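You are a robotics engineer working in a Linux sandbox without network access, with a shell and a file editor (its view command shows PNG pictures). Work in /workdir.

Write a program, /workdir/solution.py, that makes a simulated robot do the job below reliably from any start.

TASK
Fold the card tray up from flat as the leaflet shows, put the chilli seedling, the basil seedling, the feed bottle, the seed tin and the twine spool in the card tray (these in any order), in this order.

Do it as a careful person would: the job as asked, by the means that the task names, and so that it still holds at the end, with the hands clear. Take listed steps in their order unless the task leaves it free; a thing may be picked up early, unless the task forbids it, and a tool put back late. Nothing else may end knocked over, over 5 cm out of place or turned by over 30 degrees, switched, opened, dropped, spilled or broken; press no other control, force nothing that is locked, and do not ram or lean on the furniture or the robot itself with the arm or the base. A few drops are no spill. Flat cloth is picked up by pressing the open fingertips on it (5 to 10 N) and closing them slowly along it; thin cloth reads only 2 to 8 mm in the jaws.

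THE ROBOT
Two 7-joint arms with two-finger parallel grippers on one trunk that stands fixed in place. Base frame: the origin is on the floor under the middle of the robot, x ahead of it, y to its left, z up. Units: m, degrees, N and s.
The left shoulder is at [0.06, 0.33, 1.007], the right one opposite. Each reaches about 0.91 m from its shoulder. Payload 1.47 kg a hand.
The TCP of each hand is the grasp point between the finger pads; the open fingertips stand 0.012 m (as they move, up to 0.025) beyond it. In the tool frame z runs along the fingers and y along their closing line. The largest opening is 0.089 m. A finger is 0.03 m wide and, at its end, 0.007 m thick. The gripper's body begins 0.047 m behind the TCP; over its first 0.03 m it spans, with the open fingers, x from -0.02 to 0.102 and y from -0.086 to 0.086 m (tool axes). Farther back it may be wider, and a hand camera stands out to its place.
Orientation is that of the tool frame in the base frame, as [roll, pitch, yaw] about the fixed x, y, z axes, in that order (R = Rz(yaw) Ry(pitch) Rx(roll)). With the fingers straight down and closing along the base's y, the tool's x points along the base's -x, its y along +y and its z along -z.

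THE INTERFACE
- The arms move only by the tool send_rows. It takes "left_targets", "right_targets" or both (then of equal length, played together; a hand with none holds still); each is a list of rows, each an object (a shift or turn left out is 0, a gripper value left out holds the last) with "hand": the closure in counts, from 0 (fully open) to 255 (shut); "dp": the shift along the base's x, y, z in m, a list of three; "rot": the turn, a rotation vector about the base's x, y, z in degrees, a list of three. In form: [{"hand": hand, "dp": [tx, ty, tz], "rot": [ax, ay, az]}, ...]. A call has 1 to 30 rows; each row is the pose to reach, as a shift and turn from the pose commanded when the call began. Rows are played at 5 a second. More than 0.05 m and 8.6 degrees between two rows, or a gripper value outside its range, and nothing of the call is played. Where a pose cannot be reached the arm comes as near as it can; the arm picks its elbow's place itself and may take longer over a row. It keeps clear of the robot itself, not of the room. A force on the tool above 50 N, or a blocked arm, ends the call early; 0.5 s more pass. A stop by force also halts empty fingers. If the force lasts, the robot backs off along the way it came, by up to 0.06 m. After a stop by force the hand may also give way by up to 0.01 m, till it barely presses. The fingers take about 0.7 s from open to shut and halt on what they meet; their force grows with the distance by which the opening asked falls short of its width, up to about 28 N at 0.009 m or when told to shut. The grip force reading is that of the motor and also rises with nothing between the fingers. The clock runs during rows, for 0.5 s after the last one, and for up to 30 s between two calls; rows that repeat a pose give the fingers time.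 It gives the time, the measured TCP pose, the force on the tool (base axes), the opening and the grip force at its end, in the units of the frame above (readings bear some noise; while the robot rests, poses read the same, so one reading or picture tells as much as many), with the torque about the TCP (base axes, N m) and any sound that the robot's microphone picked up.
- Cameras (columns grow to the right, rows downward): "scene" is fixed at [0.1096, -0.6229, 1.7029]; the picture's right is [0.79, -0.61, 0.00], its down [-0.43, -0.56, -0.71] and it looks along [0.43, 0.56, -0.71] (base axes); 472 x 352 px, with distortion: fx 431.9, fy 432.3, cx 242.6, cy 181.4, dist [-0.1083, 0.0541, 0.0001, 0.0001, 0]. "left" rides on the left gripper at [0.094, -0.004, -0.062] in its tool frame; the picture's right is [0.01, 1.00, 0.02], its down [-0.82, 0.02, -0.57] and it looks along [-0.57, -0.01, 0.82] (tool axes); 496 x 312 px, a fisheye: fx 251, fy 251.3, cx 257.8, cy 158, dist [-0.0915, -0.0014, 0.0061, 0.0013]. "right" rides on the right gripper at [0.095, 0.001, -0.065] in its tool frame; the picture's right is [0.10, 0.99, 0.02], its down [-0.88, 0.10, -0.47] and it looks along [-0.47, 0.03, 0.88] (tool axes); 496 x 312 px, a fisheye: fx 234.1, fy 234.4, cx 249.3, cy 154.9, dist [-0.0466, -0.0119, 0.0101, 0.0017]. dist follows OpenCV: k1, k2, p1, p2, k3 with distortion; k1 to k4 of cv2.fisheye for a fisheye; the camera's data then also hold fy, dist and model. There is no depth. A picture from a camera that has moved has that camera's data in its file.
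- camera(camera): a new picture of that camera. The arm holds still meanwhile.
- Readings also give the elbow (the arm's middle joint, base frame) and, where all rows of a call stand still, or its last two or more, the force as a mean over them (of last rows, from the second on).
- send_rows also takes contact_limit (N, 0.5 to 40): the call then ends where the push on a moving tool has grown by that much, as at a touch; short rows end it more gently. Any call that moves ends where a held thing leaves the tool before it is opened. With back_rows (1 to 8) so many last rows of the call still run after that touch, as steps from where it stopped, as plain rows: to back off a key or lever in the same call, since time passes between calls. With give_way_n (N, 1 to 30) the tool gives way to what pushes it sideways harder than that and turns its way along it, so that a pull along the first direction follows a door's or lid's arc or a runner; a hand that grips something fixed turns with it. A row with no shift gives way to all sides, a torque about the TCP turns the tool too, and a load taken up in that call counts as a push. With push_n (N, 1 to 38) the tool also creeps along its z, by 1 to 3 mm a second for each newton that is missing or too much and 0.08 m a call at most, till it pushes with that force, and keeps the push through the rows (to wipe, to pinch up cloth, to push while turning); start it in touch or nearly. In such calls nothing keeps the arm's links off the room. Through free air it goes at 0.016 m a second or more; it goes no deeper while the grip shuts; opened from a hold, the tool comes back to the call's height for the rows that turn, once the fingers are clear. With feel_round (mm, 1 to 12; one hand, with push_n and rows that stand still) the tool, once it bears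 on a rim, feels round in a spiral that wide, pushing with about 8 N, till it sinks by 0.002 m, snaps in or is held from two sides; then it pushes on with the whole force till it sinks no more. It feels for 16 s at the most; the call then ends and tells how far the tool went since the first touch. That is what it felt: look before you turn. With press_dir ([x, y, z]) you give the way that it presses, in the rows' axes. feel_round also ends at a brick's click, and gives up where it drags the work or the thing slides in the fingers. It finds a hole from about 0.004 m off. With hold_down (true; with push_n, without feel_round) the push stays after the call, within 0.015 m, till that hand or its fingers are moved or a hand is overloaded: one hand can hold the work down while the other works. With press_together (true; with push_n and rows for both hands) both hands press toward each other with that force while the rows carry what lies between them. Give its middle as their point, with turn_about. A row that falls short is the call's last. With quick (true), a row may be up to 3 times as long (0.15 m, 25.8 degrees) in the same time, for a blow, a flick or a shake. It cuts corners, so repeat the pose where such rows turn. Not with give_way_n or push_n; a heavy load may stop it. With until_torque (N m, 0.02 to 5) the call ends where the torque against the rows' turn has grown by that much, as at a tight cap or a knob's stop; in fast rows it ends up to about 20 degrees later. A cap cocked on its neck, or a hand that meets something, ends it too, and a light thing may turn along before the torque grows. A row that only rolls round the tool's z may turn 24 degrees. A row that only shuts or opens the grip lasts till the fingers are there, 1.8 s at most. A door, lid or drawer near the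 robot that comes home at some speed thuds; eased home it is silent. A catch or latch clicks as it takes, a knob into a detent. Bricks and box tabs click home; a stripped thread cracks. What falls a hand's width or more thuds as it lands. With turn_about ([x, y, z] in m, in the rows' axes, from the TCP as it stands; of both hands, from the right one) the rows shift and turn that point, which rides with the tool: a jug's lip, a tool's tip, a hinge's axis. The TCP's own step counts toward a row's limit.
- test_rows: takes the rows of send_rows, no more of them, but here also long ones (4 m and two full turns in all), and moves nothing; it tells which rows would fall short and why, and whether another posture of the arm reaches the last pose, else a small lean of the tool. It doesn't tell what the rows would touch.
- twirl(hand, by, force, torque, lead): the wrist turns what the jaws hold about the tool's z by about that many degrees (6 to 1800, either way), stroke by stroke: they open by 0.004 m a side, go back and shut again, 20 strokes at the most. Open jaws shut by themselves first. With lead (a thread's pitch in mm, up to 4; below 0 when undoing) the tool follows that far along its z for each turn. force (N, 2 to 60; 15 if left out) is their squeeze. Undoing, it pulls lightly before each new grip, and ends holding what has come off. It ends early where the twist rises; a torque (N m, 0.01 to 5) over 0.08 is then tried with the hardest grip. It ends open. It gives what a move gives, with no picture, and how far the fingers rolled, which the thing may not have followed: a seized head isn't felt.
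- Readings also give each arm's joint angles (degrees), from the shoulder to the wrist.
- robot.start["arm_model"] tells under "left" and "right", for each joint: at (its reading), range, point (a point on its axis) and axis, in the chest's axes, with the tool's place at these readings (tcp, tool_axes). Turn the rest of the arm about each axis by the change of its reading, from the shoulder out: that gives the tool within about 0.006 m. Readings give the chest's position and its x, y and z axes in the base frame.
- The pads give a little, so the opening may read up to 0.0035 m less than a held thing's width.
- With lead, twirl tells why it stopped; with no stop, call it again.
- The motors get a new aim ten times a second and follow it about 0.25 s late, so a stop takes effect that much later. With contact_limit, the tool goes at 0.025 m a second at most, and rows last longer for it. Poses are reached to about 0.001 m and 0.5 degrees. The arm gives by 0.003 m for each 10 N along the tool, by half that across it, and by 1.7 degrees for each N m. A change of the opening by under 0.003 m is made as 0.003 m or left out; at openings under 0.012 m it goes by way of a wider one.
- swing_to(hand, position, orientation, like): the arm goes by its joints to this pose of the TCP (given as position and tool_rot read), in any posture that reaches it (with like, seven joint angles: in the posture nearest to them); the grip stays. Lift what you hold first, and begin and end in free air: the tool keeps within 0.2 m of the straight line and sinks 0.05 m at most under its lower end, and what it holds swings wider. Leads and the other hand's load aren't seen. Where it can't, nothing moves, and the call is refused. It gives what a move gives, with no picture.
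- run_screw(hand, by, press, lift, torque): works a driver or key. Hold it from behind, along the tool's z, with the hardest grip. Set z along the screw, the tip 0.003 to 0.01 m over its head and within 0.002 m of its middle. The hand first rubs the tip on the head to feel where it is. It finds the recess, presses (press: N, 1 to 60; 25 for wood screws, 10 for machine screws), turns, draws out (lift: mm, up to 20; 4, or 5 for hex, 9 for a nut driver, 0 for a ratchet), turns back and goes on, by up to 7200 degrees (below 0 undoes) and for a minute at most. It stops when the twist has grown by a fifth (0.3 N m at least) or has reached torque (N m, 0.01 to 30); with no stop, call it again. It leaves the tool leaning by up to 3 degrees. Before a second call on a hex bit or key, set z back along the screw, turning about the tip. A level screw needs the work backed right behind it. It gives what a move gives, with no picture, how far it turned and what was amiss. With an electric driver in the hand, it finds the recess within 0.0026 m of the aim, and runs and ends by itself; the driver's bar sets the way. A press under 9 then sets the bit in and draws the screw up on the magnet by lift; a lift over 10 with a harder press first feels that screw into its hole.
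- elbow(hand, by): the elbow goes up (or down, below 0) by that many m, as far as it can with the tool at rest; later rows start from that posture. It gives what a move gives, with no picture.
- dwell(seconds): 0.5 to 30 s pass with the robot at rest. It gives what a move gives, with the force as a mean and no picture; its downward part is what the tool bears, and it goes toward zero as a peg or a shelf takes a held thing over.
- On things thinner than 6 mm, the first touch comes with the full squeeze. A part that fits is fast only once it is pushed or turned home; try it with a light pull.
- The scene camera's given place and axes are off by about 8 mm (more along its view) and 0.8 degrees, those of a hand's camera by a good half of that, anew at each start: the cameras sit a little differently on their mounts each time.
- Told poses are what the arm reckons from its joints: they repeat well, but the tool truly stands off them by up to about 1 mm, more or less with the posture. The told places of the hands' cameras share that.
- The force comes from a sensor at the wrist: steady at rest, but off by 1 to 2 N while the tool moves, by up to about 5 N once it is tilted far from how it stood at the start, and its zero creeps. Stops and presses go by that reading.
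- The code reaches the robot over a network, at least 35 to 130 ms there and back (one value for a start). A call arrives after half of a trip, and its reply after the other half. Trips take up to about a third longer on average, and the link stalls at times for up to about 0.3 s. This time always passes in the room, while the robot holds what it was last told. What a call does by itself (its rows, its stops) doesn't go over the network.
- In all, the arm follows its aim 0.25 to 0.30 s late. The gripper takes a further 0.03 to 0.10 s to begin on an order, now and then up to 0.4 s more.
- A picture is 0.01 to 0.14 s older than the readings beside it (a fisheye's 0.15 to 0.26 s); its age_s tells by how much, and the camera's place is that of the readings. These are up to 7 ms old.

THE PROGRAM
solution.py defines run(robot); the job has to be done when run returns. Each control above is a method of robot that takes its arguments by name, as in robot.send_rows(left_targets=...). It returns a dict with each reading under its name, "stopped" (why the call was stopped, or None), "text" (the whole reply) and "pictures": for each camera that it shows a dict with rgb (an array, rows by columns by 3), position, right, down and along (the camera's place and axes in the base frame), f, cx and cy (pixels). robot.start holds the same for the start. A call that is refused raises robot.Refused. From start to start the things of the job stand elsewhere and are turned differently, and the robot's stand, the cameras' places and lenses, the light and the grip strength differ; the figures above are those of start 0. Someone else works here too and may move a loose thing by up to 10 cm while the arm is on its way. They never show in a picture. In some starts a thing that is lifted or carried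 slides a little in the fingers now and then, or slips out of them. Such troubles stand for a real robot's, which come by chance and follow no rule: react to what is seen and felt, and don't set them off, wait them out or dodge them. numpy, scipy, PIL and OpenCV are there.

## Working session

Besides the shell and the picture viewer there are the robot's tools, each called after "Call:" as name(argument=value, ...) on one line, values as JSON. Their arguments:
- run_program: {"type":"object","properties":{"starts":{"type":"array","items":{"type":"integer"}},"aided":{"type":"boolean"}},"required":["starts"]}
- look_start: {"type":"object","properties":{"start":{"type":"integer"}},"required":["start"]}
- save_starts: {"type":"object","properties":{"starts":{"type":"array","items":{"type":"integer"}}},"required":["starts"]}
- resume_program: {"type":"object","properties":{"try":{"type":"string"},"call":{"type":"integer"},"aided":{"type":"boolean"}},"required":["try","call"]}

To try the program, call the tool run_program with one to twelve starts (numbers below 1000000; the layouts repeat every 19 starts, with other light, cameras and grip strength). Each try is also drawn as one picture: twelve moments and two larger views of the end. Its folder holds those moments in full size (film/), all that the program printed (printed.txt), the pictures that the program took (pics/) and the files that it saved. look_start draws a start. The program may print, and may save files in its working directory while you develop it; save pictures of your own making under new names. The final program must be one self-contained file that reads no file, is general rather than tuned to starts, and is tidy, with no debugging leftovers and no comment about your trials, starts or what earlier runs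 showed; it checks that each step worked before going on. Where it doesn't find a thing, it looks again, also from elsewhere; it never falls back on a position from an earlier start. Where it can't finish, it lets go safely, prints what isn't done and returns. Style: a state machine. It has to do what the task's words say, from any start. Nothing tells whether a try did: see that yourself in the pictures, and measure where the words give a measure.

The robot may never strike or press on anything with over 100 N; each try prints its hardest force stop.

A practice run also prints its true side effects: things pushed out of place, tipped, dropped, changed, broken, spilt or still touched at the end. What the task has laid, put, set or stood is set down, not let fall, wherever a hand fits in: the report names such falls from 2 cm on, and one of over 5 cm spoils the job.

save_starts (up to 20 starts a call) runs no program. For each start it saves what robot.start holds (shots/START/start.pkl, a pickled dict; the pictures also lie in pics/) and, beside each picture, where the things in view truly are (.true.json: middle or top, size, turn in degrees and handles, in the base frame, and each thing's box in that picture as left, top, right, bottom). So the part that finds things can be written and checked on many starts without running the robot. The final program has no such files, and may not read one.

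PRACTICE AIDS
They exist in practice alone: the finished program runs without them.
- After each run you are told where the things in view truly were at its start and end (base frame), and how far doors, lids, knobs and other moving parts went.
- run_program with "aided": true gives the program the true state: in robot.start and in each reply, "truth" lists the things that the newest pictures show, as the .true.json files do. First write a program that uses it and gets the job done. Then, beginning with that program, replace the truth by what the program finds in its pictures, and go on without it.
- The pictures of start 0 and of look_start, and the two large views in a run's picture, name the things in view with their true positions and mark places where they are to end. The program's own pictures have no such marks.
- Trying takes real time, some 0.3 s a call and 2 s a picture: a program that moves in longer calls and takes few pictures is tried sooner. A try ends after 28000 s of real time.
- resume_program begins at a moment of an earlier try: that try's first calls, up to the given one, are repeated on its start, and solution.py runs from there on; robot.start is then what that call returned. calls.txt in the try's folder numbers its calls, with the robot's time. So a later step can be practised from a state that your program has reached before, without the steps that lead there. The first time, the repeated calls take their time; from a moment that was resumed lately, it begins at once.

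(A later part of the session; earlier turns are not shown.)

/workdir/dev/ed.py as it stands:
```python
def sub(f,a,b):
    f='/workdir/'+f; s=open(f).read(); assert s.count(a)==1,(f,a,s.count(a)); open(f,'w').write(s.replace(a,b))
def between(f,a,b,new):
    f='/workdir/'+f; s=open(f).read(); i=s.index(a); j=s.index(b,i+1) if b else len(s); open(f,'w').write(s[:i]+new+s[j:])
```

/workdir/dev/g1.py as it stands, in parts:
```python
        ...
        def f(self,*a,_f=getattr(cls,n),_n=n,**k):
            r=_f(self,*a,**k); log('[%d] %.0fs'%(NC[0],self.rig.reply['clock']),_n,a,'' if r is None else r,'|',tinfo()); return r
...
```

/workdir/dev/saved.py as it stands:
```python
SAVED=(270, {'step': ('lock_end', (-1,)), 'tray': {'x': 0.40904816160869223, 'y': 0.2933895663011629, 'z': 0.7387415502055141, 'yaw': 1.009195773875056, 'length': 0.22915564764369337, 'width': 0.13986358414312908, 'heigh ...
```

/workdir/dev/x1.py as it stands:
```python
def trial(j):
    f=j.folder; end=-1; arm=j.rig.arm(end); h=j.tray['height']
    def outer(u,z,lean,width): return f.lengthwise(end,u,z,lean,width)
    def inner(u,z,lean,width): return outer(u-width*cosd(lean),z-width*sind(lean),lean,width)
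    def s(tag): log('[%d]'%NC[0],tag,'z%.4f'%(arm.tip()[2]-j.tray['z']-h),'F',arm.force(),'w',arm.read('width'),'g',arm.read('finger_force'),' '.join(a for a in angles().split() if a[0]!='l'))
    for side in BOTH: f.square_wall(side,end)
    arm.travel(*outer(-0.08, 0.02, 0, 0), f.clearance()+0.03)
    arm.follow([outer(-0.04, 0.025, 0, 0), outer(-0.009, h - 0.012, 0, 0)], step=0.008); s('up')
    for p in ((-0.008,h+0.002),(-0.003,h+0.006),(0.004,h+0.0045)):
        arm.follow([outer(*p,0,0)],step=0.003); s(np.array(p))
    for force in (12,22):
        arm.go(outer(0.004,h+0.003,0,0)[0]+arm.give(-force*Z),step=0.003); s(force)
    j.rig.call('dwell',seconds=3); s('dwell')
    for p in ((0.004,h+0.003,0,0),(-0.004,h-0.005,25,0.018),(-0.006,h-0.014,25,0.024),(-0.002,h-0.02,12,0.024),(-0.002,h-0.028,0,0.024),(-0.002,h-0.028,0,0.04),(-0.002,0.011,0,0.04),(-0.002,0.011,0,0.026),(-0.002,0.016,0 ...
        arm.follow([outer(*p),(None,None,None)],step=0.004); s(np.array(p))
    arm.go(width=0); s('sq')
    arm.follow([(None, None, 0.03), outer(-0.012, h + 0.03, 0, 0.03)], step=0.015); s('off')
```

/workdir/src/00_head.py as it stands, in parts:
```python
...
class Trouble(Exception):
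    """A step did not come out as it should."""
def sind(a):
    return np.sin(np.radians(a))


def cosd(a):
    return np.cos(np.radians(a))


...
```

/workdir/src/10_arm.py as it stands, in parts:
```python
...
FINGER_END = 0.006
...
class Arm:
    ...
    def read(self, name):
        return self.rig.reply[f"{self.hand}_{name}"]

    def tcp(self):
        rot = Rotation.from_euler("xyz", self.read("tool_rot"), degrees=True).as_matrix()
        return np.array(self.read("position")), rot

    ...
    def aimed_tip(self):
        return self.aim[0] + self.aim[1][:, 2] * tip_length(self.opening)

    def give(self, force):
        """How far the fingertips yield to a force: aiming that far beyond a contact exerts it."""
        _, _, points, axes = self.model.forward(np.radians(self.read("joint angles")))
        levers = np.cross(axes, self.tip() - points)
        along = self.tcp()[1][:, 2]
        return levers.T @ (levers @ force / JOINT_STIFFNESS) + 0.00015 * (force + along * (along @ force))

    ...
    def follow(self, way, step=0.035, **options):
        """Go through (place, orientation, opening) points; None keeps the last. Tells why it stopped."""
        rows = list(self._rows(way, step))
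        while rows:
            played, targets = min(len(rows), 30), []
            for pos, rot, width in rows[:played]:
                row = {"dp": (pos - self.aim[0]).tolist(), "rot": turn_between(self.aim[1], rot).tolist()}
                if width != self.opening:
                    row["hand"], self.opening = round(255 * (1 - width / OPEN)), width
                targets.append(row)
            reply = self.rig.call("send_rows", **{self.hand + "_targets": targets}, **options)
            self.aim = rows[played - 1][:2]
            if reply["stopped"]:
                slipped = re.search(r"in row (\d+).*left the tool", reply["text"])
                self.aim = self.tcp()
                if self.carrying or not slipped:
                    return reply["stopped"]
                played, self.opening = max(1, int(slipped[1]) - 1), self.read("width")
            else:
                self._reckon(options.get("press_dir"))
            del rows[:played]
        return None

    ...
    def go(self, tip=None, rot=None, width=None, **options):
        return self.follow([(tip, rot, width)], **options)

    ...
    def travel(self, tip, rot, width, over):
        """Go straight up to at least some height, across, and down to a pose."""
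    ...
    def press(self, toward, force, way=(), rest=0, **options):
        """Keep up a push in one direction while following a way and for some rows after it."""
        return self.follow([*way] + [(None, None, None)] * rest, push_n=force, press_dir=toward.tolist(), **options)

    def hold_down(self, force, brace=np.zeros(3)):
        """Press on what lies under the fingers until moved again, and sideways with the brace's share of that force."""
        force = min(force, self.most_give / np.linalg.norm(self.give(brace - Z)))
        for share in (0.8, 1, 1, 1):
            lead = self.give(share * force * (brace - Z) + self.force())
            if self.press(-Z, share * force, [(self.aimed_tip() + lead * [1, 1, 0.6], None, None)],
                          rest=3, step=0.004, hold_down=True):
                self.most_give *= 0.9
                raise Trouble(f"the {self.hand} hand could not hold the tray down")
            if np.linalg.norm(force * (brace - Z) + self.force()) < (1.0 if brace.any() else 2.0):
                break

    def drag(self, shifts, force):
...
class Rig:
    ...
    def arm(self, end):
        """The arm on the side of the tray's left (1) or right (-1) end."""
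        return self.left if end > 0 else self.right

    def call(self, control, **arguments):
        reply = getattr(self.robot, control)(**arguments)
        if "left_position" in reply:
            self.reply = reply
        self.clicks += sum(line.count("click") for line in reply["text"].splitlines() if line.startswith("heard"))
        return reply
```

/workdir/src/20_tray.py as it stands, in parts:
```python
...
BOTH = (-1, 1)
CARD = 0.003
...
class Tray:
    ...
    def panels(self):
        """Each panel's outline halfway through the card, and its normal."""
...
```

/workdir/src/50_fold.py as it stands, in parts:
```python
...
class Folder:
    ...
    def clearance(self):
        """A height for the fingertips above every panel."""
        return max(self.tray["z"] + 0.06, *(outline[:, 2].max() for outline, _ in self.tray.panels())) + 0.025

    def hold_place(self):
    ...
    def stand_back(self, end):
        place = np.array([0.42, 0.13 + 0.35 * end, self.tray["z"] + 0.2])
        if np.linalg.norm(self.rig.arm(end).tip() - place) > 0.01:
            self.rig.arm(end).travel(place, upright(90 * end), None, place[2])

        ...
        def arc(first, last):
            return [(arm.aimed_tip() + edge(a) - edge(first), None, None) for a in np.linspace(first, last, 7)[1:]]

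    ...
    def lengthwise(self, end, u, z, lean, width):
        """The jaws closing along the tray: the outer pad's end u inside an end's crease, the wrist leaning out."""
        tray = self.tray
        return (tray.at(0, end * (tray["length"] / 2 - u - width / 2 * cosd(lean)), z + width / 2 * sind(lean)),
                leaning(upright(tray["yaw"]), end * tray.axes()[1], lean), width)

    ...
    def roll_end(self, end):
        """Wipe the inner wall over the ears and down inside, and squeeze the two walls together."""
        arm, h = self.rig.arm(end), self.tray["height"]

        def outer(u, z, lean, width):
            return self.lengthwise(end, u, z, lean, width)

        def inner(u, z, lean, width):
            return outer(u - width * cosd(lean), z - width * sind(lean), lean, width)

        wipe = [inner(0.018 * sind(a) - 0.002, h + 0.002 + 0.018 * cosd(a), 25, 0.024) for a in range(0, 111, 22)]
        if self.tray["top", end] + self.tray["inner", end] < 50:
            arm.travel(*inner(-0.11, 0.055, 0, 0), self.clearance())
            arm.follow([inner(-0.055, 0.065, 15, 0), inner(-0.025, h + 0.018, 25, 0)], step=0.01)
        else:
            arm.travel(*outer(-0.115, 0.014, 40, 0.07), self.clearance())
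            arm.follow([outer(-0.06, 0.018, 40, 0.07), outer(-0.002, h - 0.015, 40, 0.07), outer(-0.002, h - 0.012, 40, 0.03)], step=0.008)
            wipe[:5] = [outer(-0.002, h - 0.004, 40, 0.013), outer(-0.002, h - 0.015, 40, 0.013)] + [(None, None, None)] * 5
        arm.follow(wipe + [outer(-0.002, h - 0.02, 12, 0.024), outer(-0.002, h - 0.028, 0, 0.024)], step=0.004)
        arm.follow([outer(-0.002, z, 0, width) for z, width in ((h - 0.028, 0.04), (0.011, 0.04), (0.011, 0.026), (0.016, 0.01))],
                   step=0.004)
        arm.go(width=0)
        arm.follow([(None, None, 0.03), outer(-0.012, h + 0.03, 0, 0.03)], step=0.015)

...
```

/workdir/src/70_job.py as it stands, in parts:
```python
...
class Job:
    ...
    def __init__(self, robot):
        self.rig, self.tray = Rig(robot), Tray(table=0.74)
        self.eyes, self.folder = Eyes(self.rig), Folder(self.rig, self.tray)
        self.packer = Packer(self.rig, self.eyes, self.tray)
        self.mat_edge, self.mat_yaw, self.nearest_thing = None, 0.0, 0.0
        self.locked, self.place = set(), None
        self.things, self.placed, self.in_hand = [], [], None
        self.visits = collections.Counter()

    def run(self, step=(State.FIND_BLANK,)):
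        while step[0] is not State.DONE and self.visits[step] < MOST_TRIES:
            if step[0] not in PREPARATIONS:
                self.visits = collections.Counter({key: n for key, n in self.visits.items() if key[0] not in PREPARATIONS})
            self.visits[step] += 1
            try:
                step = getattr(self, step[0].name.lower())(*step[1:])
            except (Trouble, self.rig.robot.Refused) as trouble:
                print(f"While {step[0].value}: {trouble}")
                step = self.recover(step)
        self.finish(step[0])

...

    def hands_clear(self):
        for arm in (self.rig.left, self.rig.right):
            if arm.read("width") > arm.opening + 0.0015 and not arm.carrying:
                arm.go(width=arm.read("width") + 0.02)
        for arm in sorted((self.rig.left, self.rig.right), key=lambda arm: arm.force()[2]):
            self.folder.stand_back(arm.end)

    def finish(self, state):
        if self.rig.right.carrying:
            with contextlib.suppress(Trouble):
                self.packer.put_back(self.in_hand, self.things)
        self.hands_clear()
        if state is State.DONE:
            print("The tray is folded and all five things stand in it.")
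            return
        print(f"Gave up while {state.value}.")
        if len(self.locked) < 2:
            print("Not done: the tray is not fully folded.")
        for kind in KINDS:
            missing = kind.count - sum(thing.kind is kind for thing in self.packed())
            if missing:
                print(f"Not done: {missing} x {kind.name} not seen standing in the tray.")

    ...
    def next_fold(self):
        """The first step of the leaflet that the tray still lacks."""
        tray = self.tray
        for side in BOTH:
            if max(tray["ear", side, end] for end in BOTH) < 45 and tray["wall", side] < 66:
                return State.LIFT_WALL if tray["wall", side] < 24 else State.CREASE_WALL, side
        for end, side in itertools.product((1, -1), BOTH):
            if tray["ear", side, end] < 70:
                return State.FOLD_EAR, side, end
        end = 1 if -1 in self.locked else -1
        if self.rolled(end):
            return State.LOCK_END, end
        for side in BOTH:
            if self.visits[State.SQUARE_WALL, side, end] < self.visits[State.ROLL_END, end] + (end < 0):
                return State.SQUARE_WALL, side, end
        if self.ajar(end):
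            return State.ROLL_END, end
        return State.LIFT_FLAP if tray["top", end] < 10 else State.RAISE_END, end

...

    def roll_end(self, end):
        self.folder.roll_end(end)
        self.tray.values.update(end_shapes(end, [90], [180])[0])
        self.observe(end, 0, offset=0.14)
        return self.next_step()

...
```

```bash
cd /workdir; dev/LL 200
```

```text
13:14
[278] up z-0.0150 F [ -0.9 -10.4  -0.1] w 0.0 g 23.1 bw=88 fw=87 rbe=99 riw=64 row=91 rwt=36
  [279] right ['stopped in row 5 (left hand): the force on the tool passed its limit at 50 N (the readings are from after the stop)
[279] [-0.008  0.058] z-0.0000 F [-0.5 -1.2  6.4] w 0.0 g 22.5 bw=88 fw=87 rbe=92 riw=65 row=85 rwt=40
[280] [-0.003  0.062] z-0.0000 F [ 0.5 -1.4  0.3] w 0.0 g 22.4 bw=88 fw=87 rbe=92 riw=65 row=88 rwt=37
[281] [0.004  0.0605] z-0.0002 F [ 0.7 -3.7  2.6] w 0.0 g 22.1 bw=88 fw=87 rbe=92 riw=64 row=90 rwt=37
[282] 12 z-0.0008 F [-0.2 -5.1 15.1] w 0.0 g 22.4 bw=87 fw=87 rbe=93 riw=64 row=90 rwt=42
[283] 22 z-0.0010 F [ 0.3 -5.2 22. ] w 0.0 g 22.5 bw=87 fw=87 rbe=93 riw=64 row=90 rwt=43
[284] dwell z-0.0010 F [ 0.1 -5.3 21.8] w 0.0 g 22.9 bw=87 fw=87 rbe=93 riw=64 row=90 rwt=43
[285] [0.004 0.059 0.    0.   ] z-0.0006 F [ 0.4 -3.4  3.9] w 0.0 g 22.7 bw=87 fw=87 rbe=93 riw=64 row=90 rwt=42
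[286] [-0.004  0.051 25.     0.018] z-0.0071 F [ 1.1 -1.3 -0.1] w 0.0181 g 0.1 bw=87 fw=87 rbe=92 riw=64 row=89 rwt=36
[287] [-0.006  0.042 25.     0.024] z-0.0137 F [ 0.  -1.5  2.7] w 0.0244 g 0.5 bw=87 fw=87 rbe=92 riw=64 row=89 rwt=36
[288] [-0.002  0.036 12.     0.024] z-0.0116 F [-1.6 -6.  17.1] w 0.0244 g 0.0 bw=87 fw=87 rbe=95 riw=64 row=91 rwt=36
[289] [-0.002  0.028  0.     0.024] z-0.0338 F [ 0.9 -1.5  1.1] w 0.0244 g 0.0 bw=87 fw=87 rbe=92 riw=64 row=87 rwt=36
[290] [-0.002  0.028  0.     0.04 ] z-0.0339 F [ 0.9 -3.1  0.9] w 0.0397 g 0.1 bw=87 fw=87 rbe=92 riw=64 row=90 rwt=36
[291] [-0.002  0.011  0.     0.04 ] z-0.0398 F [-2.3 -7.4 15.7] w 0.0393 g 0.0 bw=87 fw=87 rbe=93 riw=64 row=90 rwt=42
[292] [-0.002  0.011  0.     0.026] z-0.0490 F [ 0.7 -1.1  3.5] w 0.0252 g 0.0 bw=87 fw=87 rbe=92 riw=64 row=85 rwt=43
[293] [-0.002  0.016  0.     0.01 ] z-0.0456 F [ 0.3 -0.8  0.9] w 0.0101 g 0.1 bw=87 fw=87 rbe=92 riw=64 row=64 rwt=37
[294] sq z-0.0460 F [ 0.5 -0.2  0.3] w 0.0 g 22.2 bw=87 fw=87 rbe=92 riw=65 row=52 rwt=36
[295] off z0.0304 F [ 0.7 -0.2  0.1] w 0.0304 g 0.0 bw=87 fw=87 rbe=92 riw=64 row=52 rwt=36
```

```bash
cd /workdir/dev && python3 - <<'E'
from ed import *
between('dev/x1.py',"    arm.travel(","    j.rig.call('dwell'","""    arc=[outer(-(h+0.005)*cosd(a)-FINGER_END, CARD/2+(h+0.005)*sind(a),0,0) for a in range(22,93,10)]
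    arm.travel(*arc[0], f.clearance()+0.03)
    arm.follow(arc, step=0.006); s('up')
    for force in (6,12,22):
        arm.go(outer(0.002,h+0.004,0,0)[0]+arm.give(-force*Z),step=0.003); s(force)
""")
sub('dev/x1.py',"(0.004,h+0.003,0,0)","(0.002,h+0.003,0,0)")
E
cd ..; dev/mk dev/saved.py dev/j.py dev/x1.py
```

```text
(no output)
```

Call:
resume_program(try="036_start13", call=270, aided=true)

```text
start 13: the program ran to its end; ended at 617 s after 24 calls; force stops 0; side effects: order tray is still touched; picture: runs/051_start13/film.png
truly, at the start (base frame, m): card tray middle [0.363, 0.24, 0.74], turned -112.0 degrees; chilli seedling middle [0.363, -0.068, 0.783], turned 40.0 degrees; card tray inside top [0.367, 0.238, 0.742], turned -112.0 degrees; basil seedling middle [0.4, -0.149, 0.783], turned 53.0 degrees; feed bottle middle [0.537, -0.066, 0.785], turned -114.0 degrees; seed tin middle [0.442, -0.082, 0.767], turned 41.0 degrees; twine spool middle [0.495, -0.152, 0.77], turned -29.0 degrees; parts board middle [0.448, -0.109, 0.743], turned -88.0 degrees; card tray back wall middle [0.454, 0.203, 0.74], turned to 0.0 degrees (shut 90.0, open 0.0); card tray left back ear middle [0.507, 0.335, 0.74], turned to 0.0 degrees (shut 90.0, open 0.0); card tray left outer wall middle [0.418, 0.372, 0.74], turned to 0.0 degrees (shut 90.0, open 0.0); card tray left wall top middle [0.43, 0.401, 0.74], turned to 0.0 degrees (shut 90.0, open 0.0); card tray front wall middle [0.273, 0.278, 0.74], turned to 0.0 degrees (shut 90.0, open 0.0); card tray right back ear middle [0.398, 0.072, 0.74], turned to 0.0 degrees (shut 90.0, open 0.0); card tray right outer wall middle [0.309, 0.108, 0.74], turned to 0.0 degrees (shut 90.0,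 open 0.0); card tray left inner wall middle [0.441, 0.429, 0.74], turned to 0.0 degrees (shut 90.0, open 0.0)
truly, at the end (base frame, m): card tray middle [0.409, 0.293, 0.74], turned -89.0 degrees; chilli seedling middle [0.363, -0.068, 0.783], turned 40.0 degrees; card tray inside top [0.413, 0.293, 0.742], turned -89.0 degrees; basil seedling middle [0.4, -0.149, 0.783], turned 53.0 degrees; seed tin middle [0.442, -0.082, 0.767], turned 41.0 degrees; card tray right inner wall middle [0.411, 0.17, 0.8], turned to 67.9 degrees (shut 90.0, open 0.0); card tray left back ear middle [0.447, 0.403, 0.768], turned to 94.2 degrees (shut 90.0, open 0.0); card tray left front ear middle [0.366, 0.401, 0.768], turned to 94.4 degrees (shut 90.0, open 0.0); card tray right wall top middle [0.411, 0.144, 0.788], turned to 40.3 degrees (shut 90.0, open 0.0); card tray right outer wall middle [0.411, 0.161, 0.762], turned to 52.1 degrees (shut 90.0, open 0.0); card tray right front ear middle [0.371, 0.18, 0.768], turned to 88.5 degrees (shut 90.0, open 0.0); card tray left outer wall middle [0.406, 0.436, 0.74], turned to 0.0 degrees (shut 90.0, open 0.0); card tray right back ear middle [0.451, 0.182, 0.768], turned to 88.7 degrees (shut 90.0, open 0.0); card tray back wall middle [0.48, 0.294, 0.768], turned to 87.6 degrees (shut 90.0, open 0.0); card tray front wall middle [0.337, 0.292, 0.768], turned to 87.2 degrees (shut 90.0, open 0.0); card tray left wall top middle [0.405, 0.467, 0.74], turned to -0.0 degrees (shut 90.0, open 0.0)
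truly, parts that move: card tray back wall turns from 90 (shut) to 0 (open) degrees: 0 at the start, 0 to 91.4 on the way, 87.6 at the end; card tray left back ear turns from 90 (shut) to 0 (open) degrees: 0 at the start, 0 to 94.2 on the way, 94.2 at the end; card tray left outer wall turns from 90 (shut) to 0 (open) degrees: 0 at the start, 0 to 0 on the way, 0 at the end; card tray left wall top turns from 90 (shut) to 0 (open) degrees: 0 at the start, 0 to 0 on the way, -0 at the end; card tray front wall turns from 90 (shut) to 0 (open) degrees: 0 at the start, 0 to 91.4 on the way, 87.2 at the end; card tray right back ear turns from 90 (shut) to 0 (open) degrees: 0 at the start, 0 to 92.8 on the way, 88.7 at the end; card tray right outer wall turns from 90 (shut) to 0 (open) degrees: 0 at the start, 0 to 90.5 on the way, 52.1 at the end; card tray left inner wall turns from 90 (shut) to 0 (open) degrees: 0 at the start, 0 to 0 on the way, 0 at the end
```

```bash
cd /workdir; dev/LL 200
```

```text
13:17
[278] up z0.0071 F [ 0.4 -1.5  0.5] w 0.0 g 22.4 bw=88 fw=87 rbe=90 riw=64 row=89 rwt=36
[279] 6 z0.0049 F [-0.4 -5.3  7.6] w 0.0 g 23.0 bw=88 fw=87 rbe=90 riw=64 row=90 rwt=55
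[280] 12 z0.0039 F [-1.1 -4.4 12.3] w 0.0 g 22.7 bw=88 fw=87 rbe=90 riw=64 row=90 rwt=64
[281] 22 z0.0033 F [ 0.1 -3.  18.8] w 0.0 g 22.7 bw=88 fw=87 rbe=90 riw=64 row=90 rwt=72
[282] dwell z0.0033 F [ 0.5 -2.6 18.5] w 0.0 g 23.4 bw=88 fw=87 rbe=90 riw=64 row=90 rwt=72
[283] [0.002 0.059 0.    0.   ] z0.0048 F [-1.9 -6.7  5.2] w 0.0 g 22.3 bw=88 fw=87 rbe=90 riw=64 row=90 rwt=60
[284] [-0.004  0.051 25.     0.018] z0.0015 F [-0.1 -1.6  4.1] w 0.0191 g 0.5 bw=88 fw=87 rbe=90 riw=64 row=90 rwt=48
[285] [-0.006  0.042 25.     0.024] z-0.0045 F [ 0.6 -0.9  4.7] w 0.0265 g 1.1 bw=88 fw=87 rbe=90 riw=64 row=90 rwt=46
[286] [-0.002  0.036 12.     0.024] z-0.0127 F [-0.9 -5.8  7.6] w 0.0279 g 3.5 bw=88 fw=87 rbe=90 riw=65 row=90 rwt=52
[287] [-0.002  0.028  0.     0.024] z-0.0211 F [-2.5 -9.3 12.9] w 0.0304 g 10.3 bw=88 fw=87 rbe=93 riw=77 row=90 rwt=65
[288] [-0.002  0.028  0.     0.04 ] z-0.0247 F [-0.1 -5.7  6.5] w 0.0441 g 4.5 bw=88 fw=87 rbe=92 riw=84 row=90 rwt=56
[289] [-0.002  0.011  0.     0.04 ] z-0.0449 F [ 0.2 -0.8  0.3] w 0.0403 g 1.1 bw=88 fw=87 rbe=92 riw=90 row=89 rwt=53
[290] [-0.002  0.011  0.     0.026] z-0.0459 F [ 0.7 -1.5  0.1] w 0.0265 g 2.8 bw=88 fw=87 rbe=91 riw=109 row=89 rwt=51
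  [291] right ['stopped in row 5 (right hand): the held thing left the tool
[292] [-0.002  0.016  0.     0.01 ] z-0.0398 F [ 0.9  0.3 -1.3] w 0.0107 g 2.1 bw=88 fw=87 rbe=90 riw=116 row=90 rwt=62
[293] sq z-0.0397 F [ 0.6 -0.8  3.2] w 0.0092 g 27.7 bw=88 fw=87 rbe=90 riw=117 row=90 rwt=63
[294] off z0.0288 F [ 0.6 -0.1  0. ] w 0.0304 g 0.2 bw=88 fw=87 rbe=89 riw=68 row=52 rwt=40
```

```bash
cd /workdir/dev && python3 - <<'E'
from ed import *
between('dev/x1.py',"    for force in","    j.rig.call('dwell'","""    for force in (12,24,32):
        arm.go(outer(0.003,h+0.001,0,0)[0]+arm.give(-force*Z),step=0.003); s(force)
""")
sub('dev/x1.py',"(0.002,h+0.003,0,0)","(0.003,h+0.003,0,0)")
E
cd ..; dev/mk dev/saved.py dev/j.py dev/x1.py
```

```text
(no output)
```

Call:
resume_program(try="036_start13", call=270, aided=true)

```text
start 13: the program ran to its end; ended at 617 s after 23 calls; force stops 0; side effects: order tray is still touched; picture: runs/052_start13/film.png
truly, at the start (base frame, m): card tray middle [0.363, 0.24, 0.74], turned -112.0 degrees; chilli seedling middle [0.363, -0.068, 0.783], turned 40.0 degrees; card tray inside top [0.367, 0.238, 0.742], turned -112.0 degrees; basil seedling middle [0.4, -0.149, 0.783], turned 53.0 degrees; feed bottle middle [0.537, -0.066, 0.785], turned -114.0 degrees; seed tin middle [0.442, -0.082, 0.767], turned 41.0 degrees; twine spool middle [0.495, -0.152, 0.77], turned -29.0 degrees; parts board middle [0.448, -0.109, 0.743], turned -88.0 degrees; card tray back wall middle [0.454, 0.203, 0.74], turned to 0.0 degrees (shut 90.0, open 0.0); card tray left back ear middle [0.507, 0.335, 0.74], turned to 0.0 degrees (shut 90.0, open 0.0); card tray left outer wall middle [0.418, 0.372, 0.74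], turned to 0.0 degrees (shut 90.0, open 0.0); card tray left wall top middle [0.43, 0.401, 0.74], turned to 0.0 degrees (shut 90.0, open 0.0); card tray front wall middle [0.273, 0.278, 0.74], turned to 0.0 degrees (shut 90.0, open 0.0); card tray right back ear middle [0.398, 0.072, 0.74], turned to 0.0 degrees (shut 90.0, open 0.0); card tray right outer wall middle [0.309, 0.108, 0.74], turned to 0.0 degrees (shut 90.0, open 0.0); card tray left inner wall middle [0.441, 0.429, 0.74], turned to 0.0 degrees (shut 90.0, open 0.0)
truly, at the end (base frame, m): card tray middle [0.409, 0.293, 0.74], turned -89.0 degrees; chilli seedling middle [0.363, -0.068, 0.783], turned 40.0 degrees; card tray inside top [0.413, 0.293, 0.742], turned -89.0 degrees; basil seedling middle [0.4, -0.149, 0.783], turned 53.0 degrees; seed tin middle [0.442, -0.082, 0.767], turned 41.0 degrees; card tray right wall top middle [0.411, 0.182, 0.797], turned to 70.5 degrees (shut 90.0, open 0.0); card tray left back ear middle [0.447, 0.403, 0.768], turned to 94.2 degrees (shut 90.0, open 0.0); card tray left front ear middle [0.367, 0.401, 0.768], turned to 94.4 degrees (shut 90.0, open 0.0); card tray right inner wall middle [0.411, 0.185, 0.771], turned to 108.3 degrees (shut 90.0, open 0.0); card tray right outer wall middle [0.411, 0.178, 0.768], turned to 89.8 degrees (shut 90.0, open 0.0); card tray left outer wall middle [0.406, 0.436, 0.74], turned to 0.0 degrees (shut 90.0, open 0.0); card tray right back ear middle [0.451, 0.183, 0.768], turned to 89.6 degrees (shut 90.0, open 0.0); card tray back wall middle [0.48, 0.294, 0.768], turned to 87.2 degrees (shut 90.0, open 0.0); card tray front wall middle [0.337, 0.292, 0.768], turned to 87.4 degrees (shut 90.0, open 0.0); card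 tray left wall top middle [0.405, 0.467, 0.74], turned to -0.0 degrees (shut 90.0, open 0.0); card tray left inner wall middle [0.405, 0.498, 0.74], turned to 0.0 degrees (shut 90.0, open 0.0)
truly, parts that move: card tray back wall turns from 90 (shut) to 0 (open) degrees: 0 at the start, 0 to 91.4 on the way, 87.2 at the end; card tray left back ear turns from 90 (shut) to 0 (open) degrees: 0 at the start, 0 to 94.2 on the way, 94.2 at the end; card tray left outer wall turns from 90 (shut) to 0 (open) degrees: 0 at the start, 0 to 0 on the way, 0 at the end; card tray left wall top turns from 90 (shut) to 0 (open) degrees: 0 at the start, 0 to 0 on the way, -0 at the end; card tray front wall turns from 90 (shut) to 0 (open) degrees: 0 at the start, 0 to 91.4 on the way, 87.4 at the end; card tray right back ear turns from 90 (shut) to 0 (open) degrees: 0 at the start, 0 to 97 on the way, 89.6 at the end; card tray right outer wall turns from 90 (shut) to 0 (open) degrees: 0 at the start, 0 to 90.7 on the way, 89.8 at the end; card tray left inner wall turns from 90 (shut) to 0 (open) degrees: 0 at the start, 0 to 0 on the way, 0 at the end
```

```bash
cd /workdir; dev/LL 200
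```

```text
13:19
[278] up z0.0073 F [ 0.4 -1.5  2.1] w 0.0 g 22.6 bw=87 fw=88 rbe=90 riw=64 row=88 rwt=36
[279] 12 z0.0031 F [-1.4 -7.3 16.2] w 0.0 g 22.7 bw=87 fw=88 rbe=95 riw=64 row=91 rwt=68
[280] 24 z0.0026 F [-2.  -7.9 26.4] w 0.0 g 22.8 bw=87 fw=88 rbe=97 riw=60 row=91 rwt=75
[281] 32 z0.0021 F [-1.  -6.8 31.2] w 0.0 g 22.1 bw=87 fw=88 rbe=94 riw=60 row=91 rwt=86
[282] dwell z0.0019 F [-0.5 -6.4 30.7] w 0.0 g 22.8 bw=87 fw=88 rbe=94 riw=60 row=91 rwt=89
[283] [0.003 0.059 0.    0.   ] z0.0040 F [-0.5 -4.1  4.1] w 0.0 g 22.3 bw=87 fw=88 rbe=93 riw=60 row=91 rwt=71
[284] [-0.004  0.051 25.     0.018] z0.0014 F [-0.1 -1.2  4.5] w 0.0189 g 0.1 bw=87 fw=88 rbe=92 riw=60 row=90 rwt=60
[285] [-0.006  0.042 25.     0.024] z-0.0024 F [-0.7 -0.8  9.2] w 0.026 g 3.5 bw=87 fw=88 rbe=92 riw=60 row=88 rwt=71
[286] [-0.002  0.036 12.     0.024] z-0.0127 F [-0.2 -6.5  8.9] w 0.0275 g 4.0 bw=87 fw=88 rbe=93 riw=60 row=90 rwt=55
[287] [-0.002  0.028  0.     0.024] z-0.0216 F [-0.2 -7.5 10.8] w 0.03 g 8.5 bw=87 fw=88 rbe=94 riw=68 row=91 rwt=73
[288] [-0.002  0.028  0.     0.04 ] z-0.0267 F [ 1.4 -2.9  2.6] w 0.0416 g 2.1 bw=87 fw=88 rbe=91 riw=78 row=90 rwt=67
[289] [-0.002  0.011  0.     0.04 ] z-0.0446 F [ 1.1 -0.8  1. ] w 0.0399 g 0.9 bw=87 fw=88 rbe=91 riw=81 row=89 rwt=64
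[290] [-0.002  0.011  0.     0.026] z-0.0453 F [-0.4 -2.9  1. ] w 0.0235 g 2.8 bw=87 fw=88 rbe=90 riw=96 row=90 rwt=67
[291] [-0.002  0.016  0.     0.01 ] z-0.0412 F [-0.2  0.5 -3.1] w 0.0111 g 2.9 bw=87 fw=88 rbe=90 riw=108 row=90 rwt=70
[292] sq z-0.0410 F [-1.5 -0.5 -0.9] w 0.0092 g 23.4 bw=87 fw=87 rbe=90 riw=110 row=90 rwt=70
[293] off z0.0304 F [ 0.5 -0.2  0.4] w 0.0304 g 0.0 bw=87 fw=87 rbe=90 riw=108 row=90 rwt=70
```

```bash
cd /workdir; cat runs/0[2-5]*/full.txt | grep -o "stopped in row [0-9]* ([a-z]* hand): [a-z ']*" | sed -E 's/stopped in row [0-9]* \([a-z]* hand\): //' | sort | uniq -c; cat runs/0[2-5]*/full.txt | grep -o "stopped in row.*blocked[^']*" | head -2; cat runs/0[2-5]*/full.txt | grep -o "stopped in row.*passed its limit at [0-9] [^']*" | head -2;  cat runs/0[2-5]*/full.txt | grep -o "stopped in row.*passed its limit at 5[^']*" | head -1
```

```text
      4 the arm was blocked
    284 the force on the tool changed by as much as was asked
      1 the force on the tool changed by as much as was asked 
     18 the force on the tool passed its limit at 
     50 the held thing left the tool
stopped in row 11 (right hand): the arm was blocked; the commanded pose is now the measured one
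stopped in row 11 (right hand): the arm was blocked; the commanded pose is now the measured one
stopped in row 3 (right hand): the force on the tool passed its limit at 50 N (the readings are from after the stop); the commanded pose is now the measured one
```

```bash
cd /workdir/dev && python3 - <<'E'
from ed import *
sub('src/10_arm.py','''            self.aim = rows[played - 1][:2]
            if reply["stopped"]:
''','''            self.aim = rows[played - 1][:2]
            if re.search("passed its limit|was blocked", reply["text"]):
                self.rig.overloaded()
                raise Trouble(f"the {self.hand} arm's move was stopped by a hard push")
            if reply["stopped"]:
''')
sub('src/10_arm.py','''            if self.press(-Z, share * force, [(self.aimed_tip() + lead * [1, 1, 0.6], None, None)],
                          rest=3, step=0.004, hold_down=True):
                self.most_give *= 0.9
                raise Trouble(f"the {self.hand} hand could not hold the tray down")
''','''            try:
                self.press(-Z, share * force, [(self.aimed_tip() + lead * [1, 1, 0.6], None, None)],
                           rest=3, step=0.004, hold_down=True)
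            except Trouble:
                self.most_give *= 0.9
                raise
''')
sub('src/10_arm.py','''    def call(self, control, **arguments):
''','''    def overloaded(self):
        """After a stop by force the robot has moved both arms' aims."""
        for arm in (self.left, self.right):
            pos, rot = arm.tcp()
            arm.aim, arm.crept = (pos - arm.give(arm.force()), rot), True

    def call(self, control, **arguments):
''')
between('src/50_fold.py','''        else:
            arm.travel(*outer(-0.115''','''        arm.follow(wipe + [outer''','''        else:
            self.crease_top(end)
            wipe[:5] = [outer(0.003, h + 0.003, 0, 0), outer(-0.004, h - 0.005, 25, 0.018)]
''')
sub('src/50_fold.py','''    def roll_end(self, end):
''','''    def crease_top(self, end):
        """Push an end that has sprung open upright again, and press the narrow strip on its top level."""
        arm, h = self.rig.arm(end), self.tray["height"]
        arc = [self.lengthwise(end, -(h + 0.005) * cosd(a) - FINGER_END, CARD / 2 + (h + 0.005) * sind(a), 0, 0)
               for a in range(22, 93, 10)]
        arm.travel(*arc[0], self.clearance() + 0.03)
        arm.follow(arc, step=0.006)
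        for force in (12, 24, 33):
            arm.go(self.lengthwise(end, 0.003, h + 0.001, 0, 0)[0] + arm.give(-force * Z), step=0.003)
        self.rig.call("dwell", seconds=6)

    def roll_end(self, end):
''')
between('src/70_job.py','''    def hands_clear(self):''','''    def finish(self''','''    def hands_clear(self):
        """Let go of any card and draw both hands back, the one that holds the tray down last."""
        for arm in sorted((self.rig.left, self.rig.right), key=lambda arm: arm.force()[2]):
            with contextlib.suppress(*self.mishaps):
                if arm.read("width") > arm.opening + 0.0015 and not arm.carrying:
                    arm.go(width=arm.read("width") + 0.02)
                self.folder.stand_back(arm.end)

''')
sub('src/70_job.py',"except (Trouble, self.rig.robot.Refused) as trouble:","except self.mishaps as trouble:")
sub('src/70_job.py',"with contextlib.suppress(Trouble):","with contextlib.suppress(*self.mishaps):")
sub('src/70_job.py',"        self.visits = collections.Counter()\n","        self.visits, self.mishaps = collections.Counter(), (Trouble, robot.Refused)\n")
sub('src/50_fold.py',"""        return max(self.tray["z"] + 0.06, *(outline[:, 2].max() for outline, _ in self.tray.panels())) + 0.025
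""","""        tray = self.tray
        ajar = any(15 < tray["outer", end] < 78 for end in BOTH)
        return max(tray["z"] + (0.1 if ajar else 0.06), *(outline[:, 2].max() for outline, _ in tray.panels())) + 0.025
""")
sub('src/50_fold.py',"arm.travel(*arc[0], self.clearance() + 0.03)","arm.travel(*arc[0], self.clearance())")
E
cd ..; dev/mk dev/j.py
```

```text
(no output)
```

```bash
cd /workdir; grep -n "crease_top\|overloaded\|mishaps" solution.py | head -20; tail -5 solution.py
```

```text
185:                self.rig.overloaded()
281:    def overloaded(self):
909:    def crease_top(self, end):
935:            self.crease_top(end)
1143:        self.visits, self.mishaps = collections.Counter(), (Trouble, robot.Refused)
1152:            except self.mishaps as trouble:
1169:            with contextlib.suppress(*self.mishaps):
1176:            with contextlib.suppress(*self.mishaps):
        j.place=S.get('place'); j.visits.update({(State[k[0]],)+k[1:]:v for k,v in S.get('visits',{}).items()}); j.placed=[Thing(KINDS[k],np.array(p),r,1) for k,p,r in S.get('placed',[])]
        step=(State[S['step'][0].upper()],*S['step'][1]); j.visits[step]=max(0,j.visits[step]-1)
        if 'trial' in globals(): return trial(j)
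        j.run((State[S['step'][0].upper()],*S['step'][1]))
    except Exception: log(traceback.format_exc())
```

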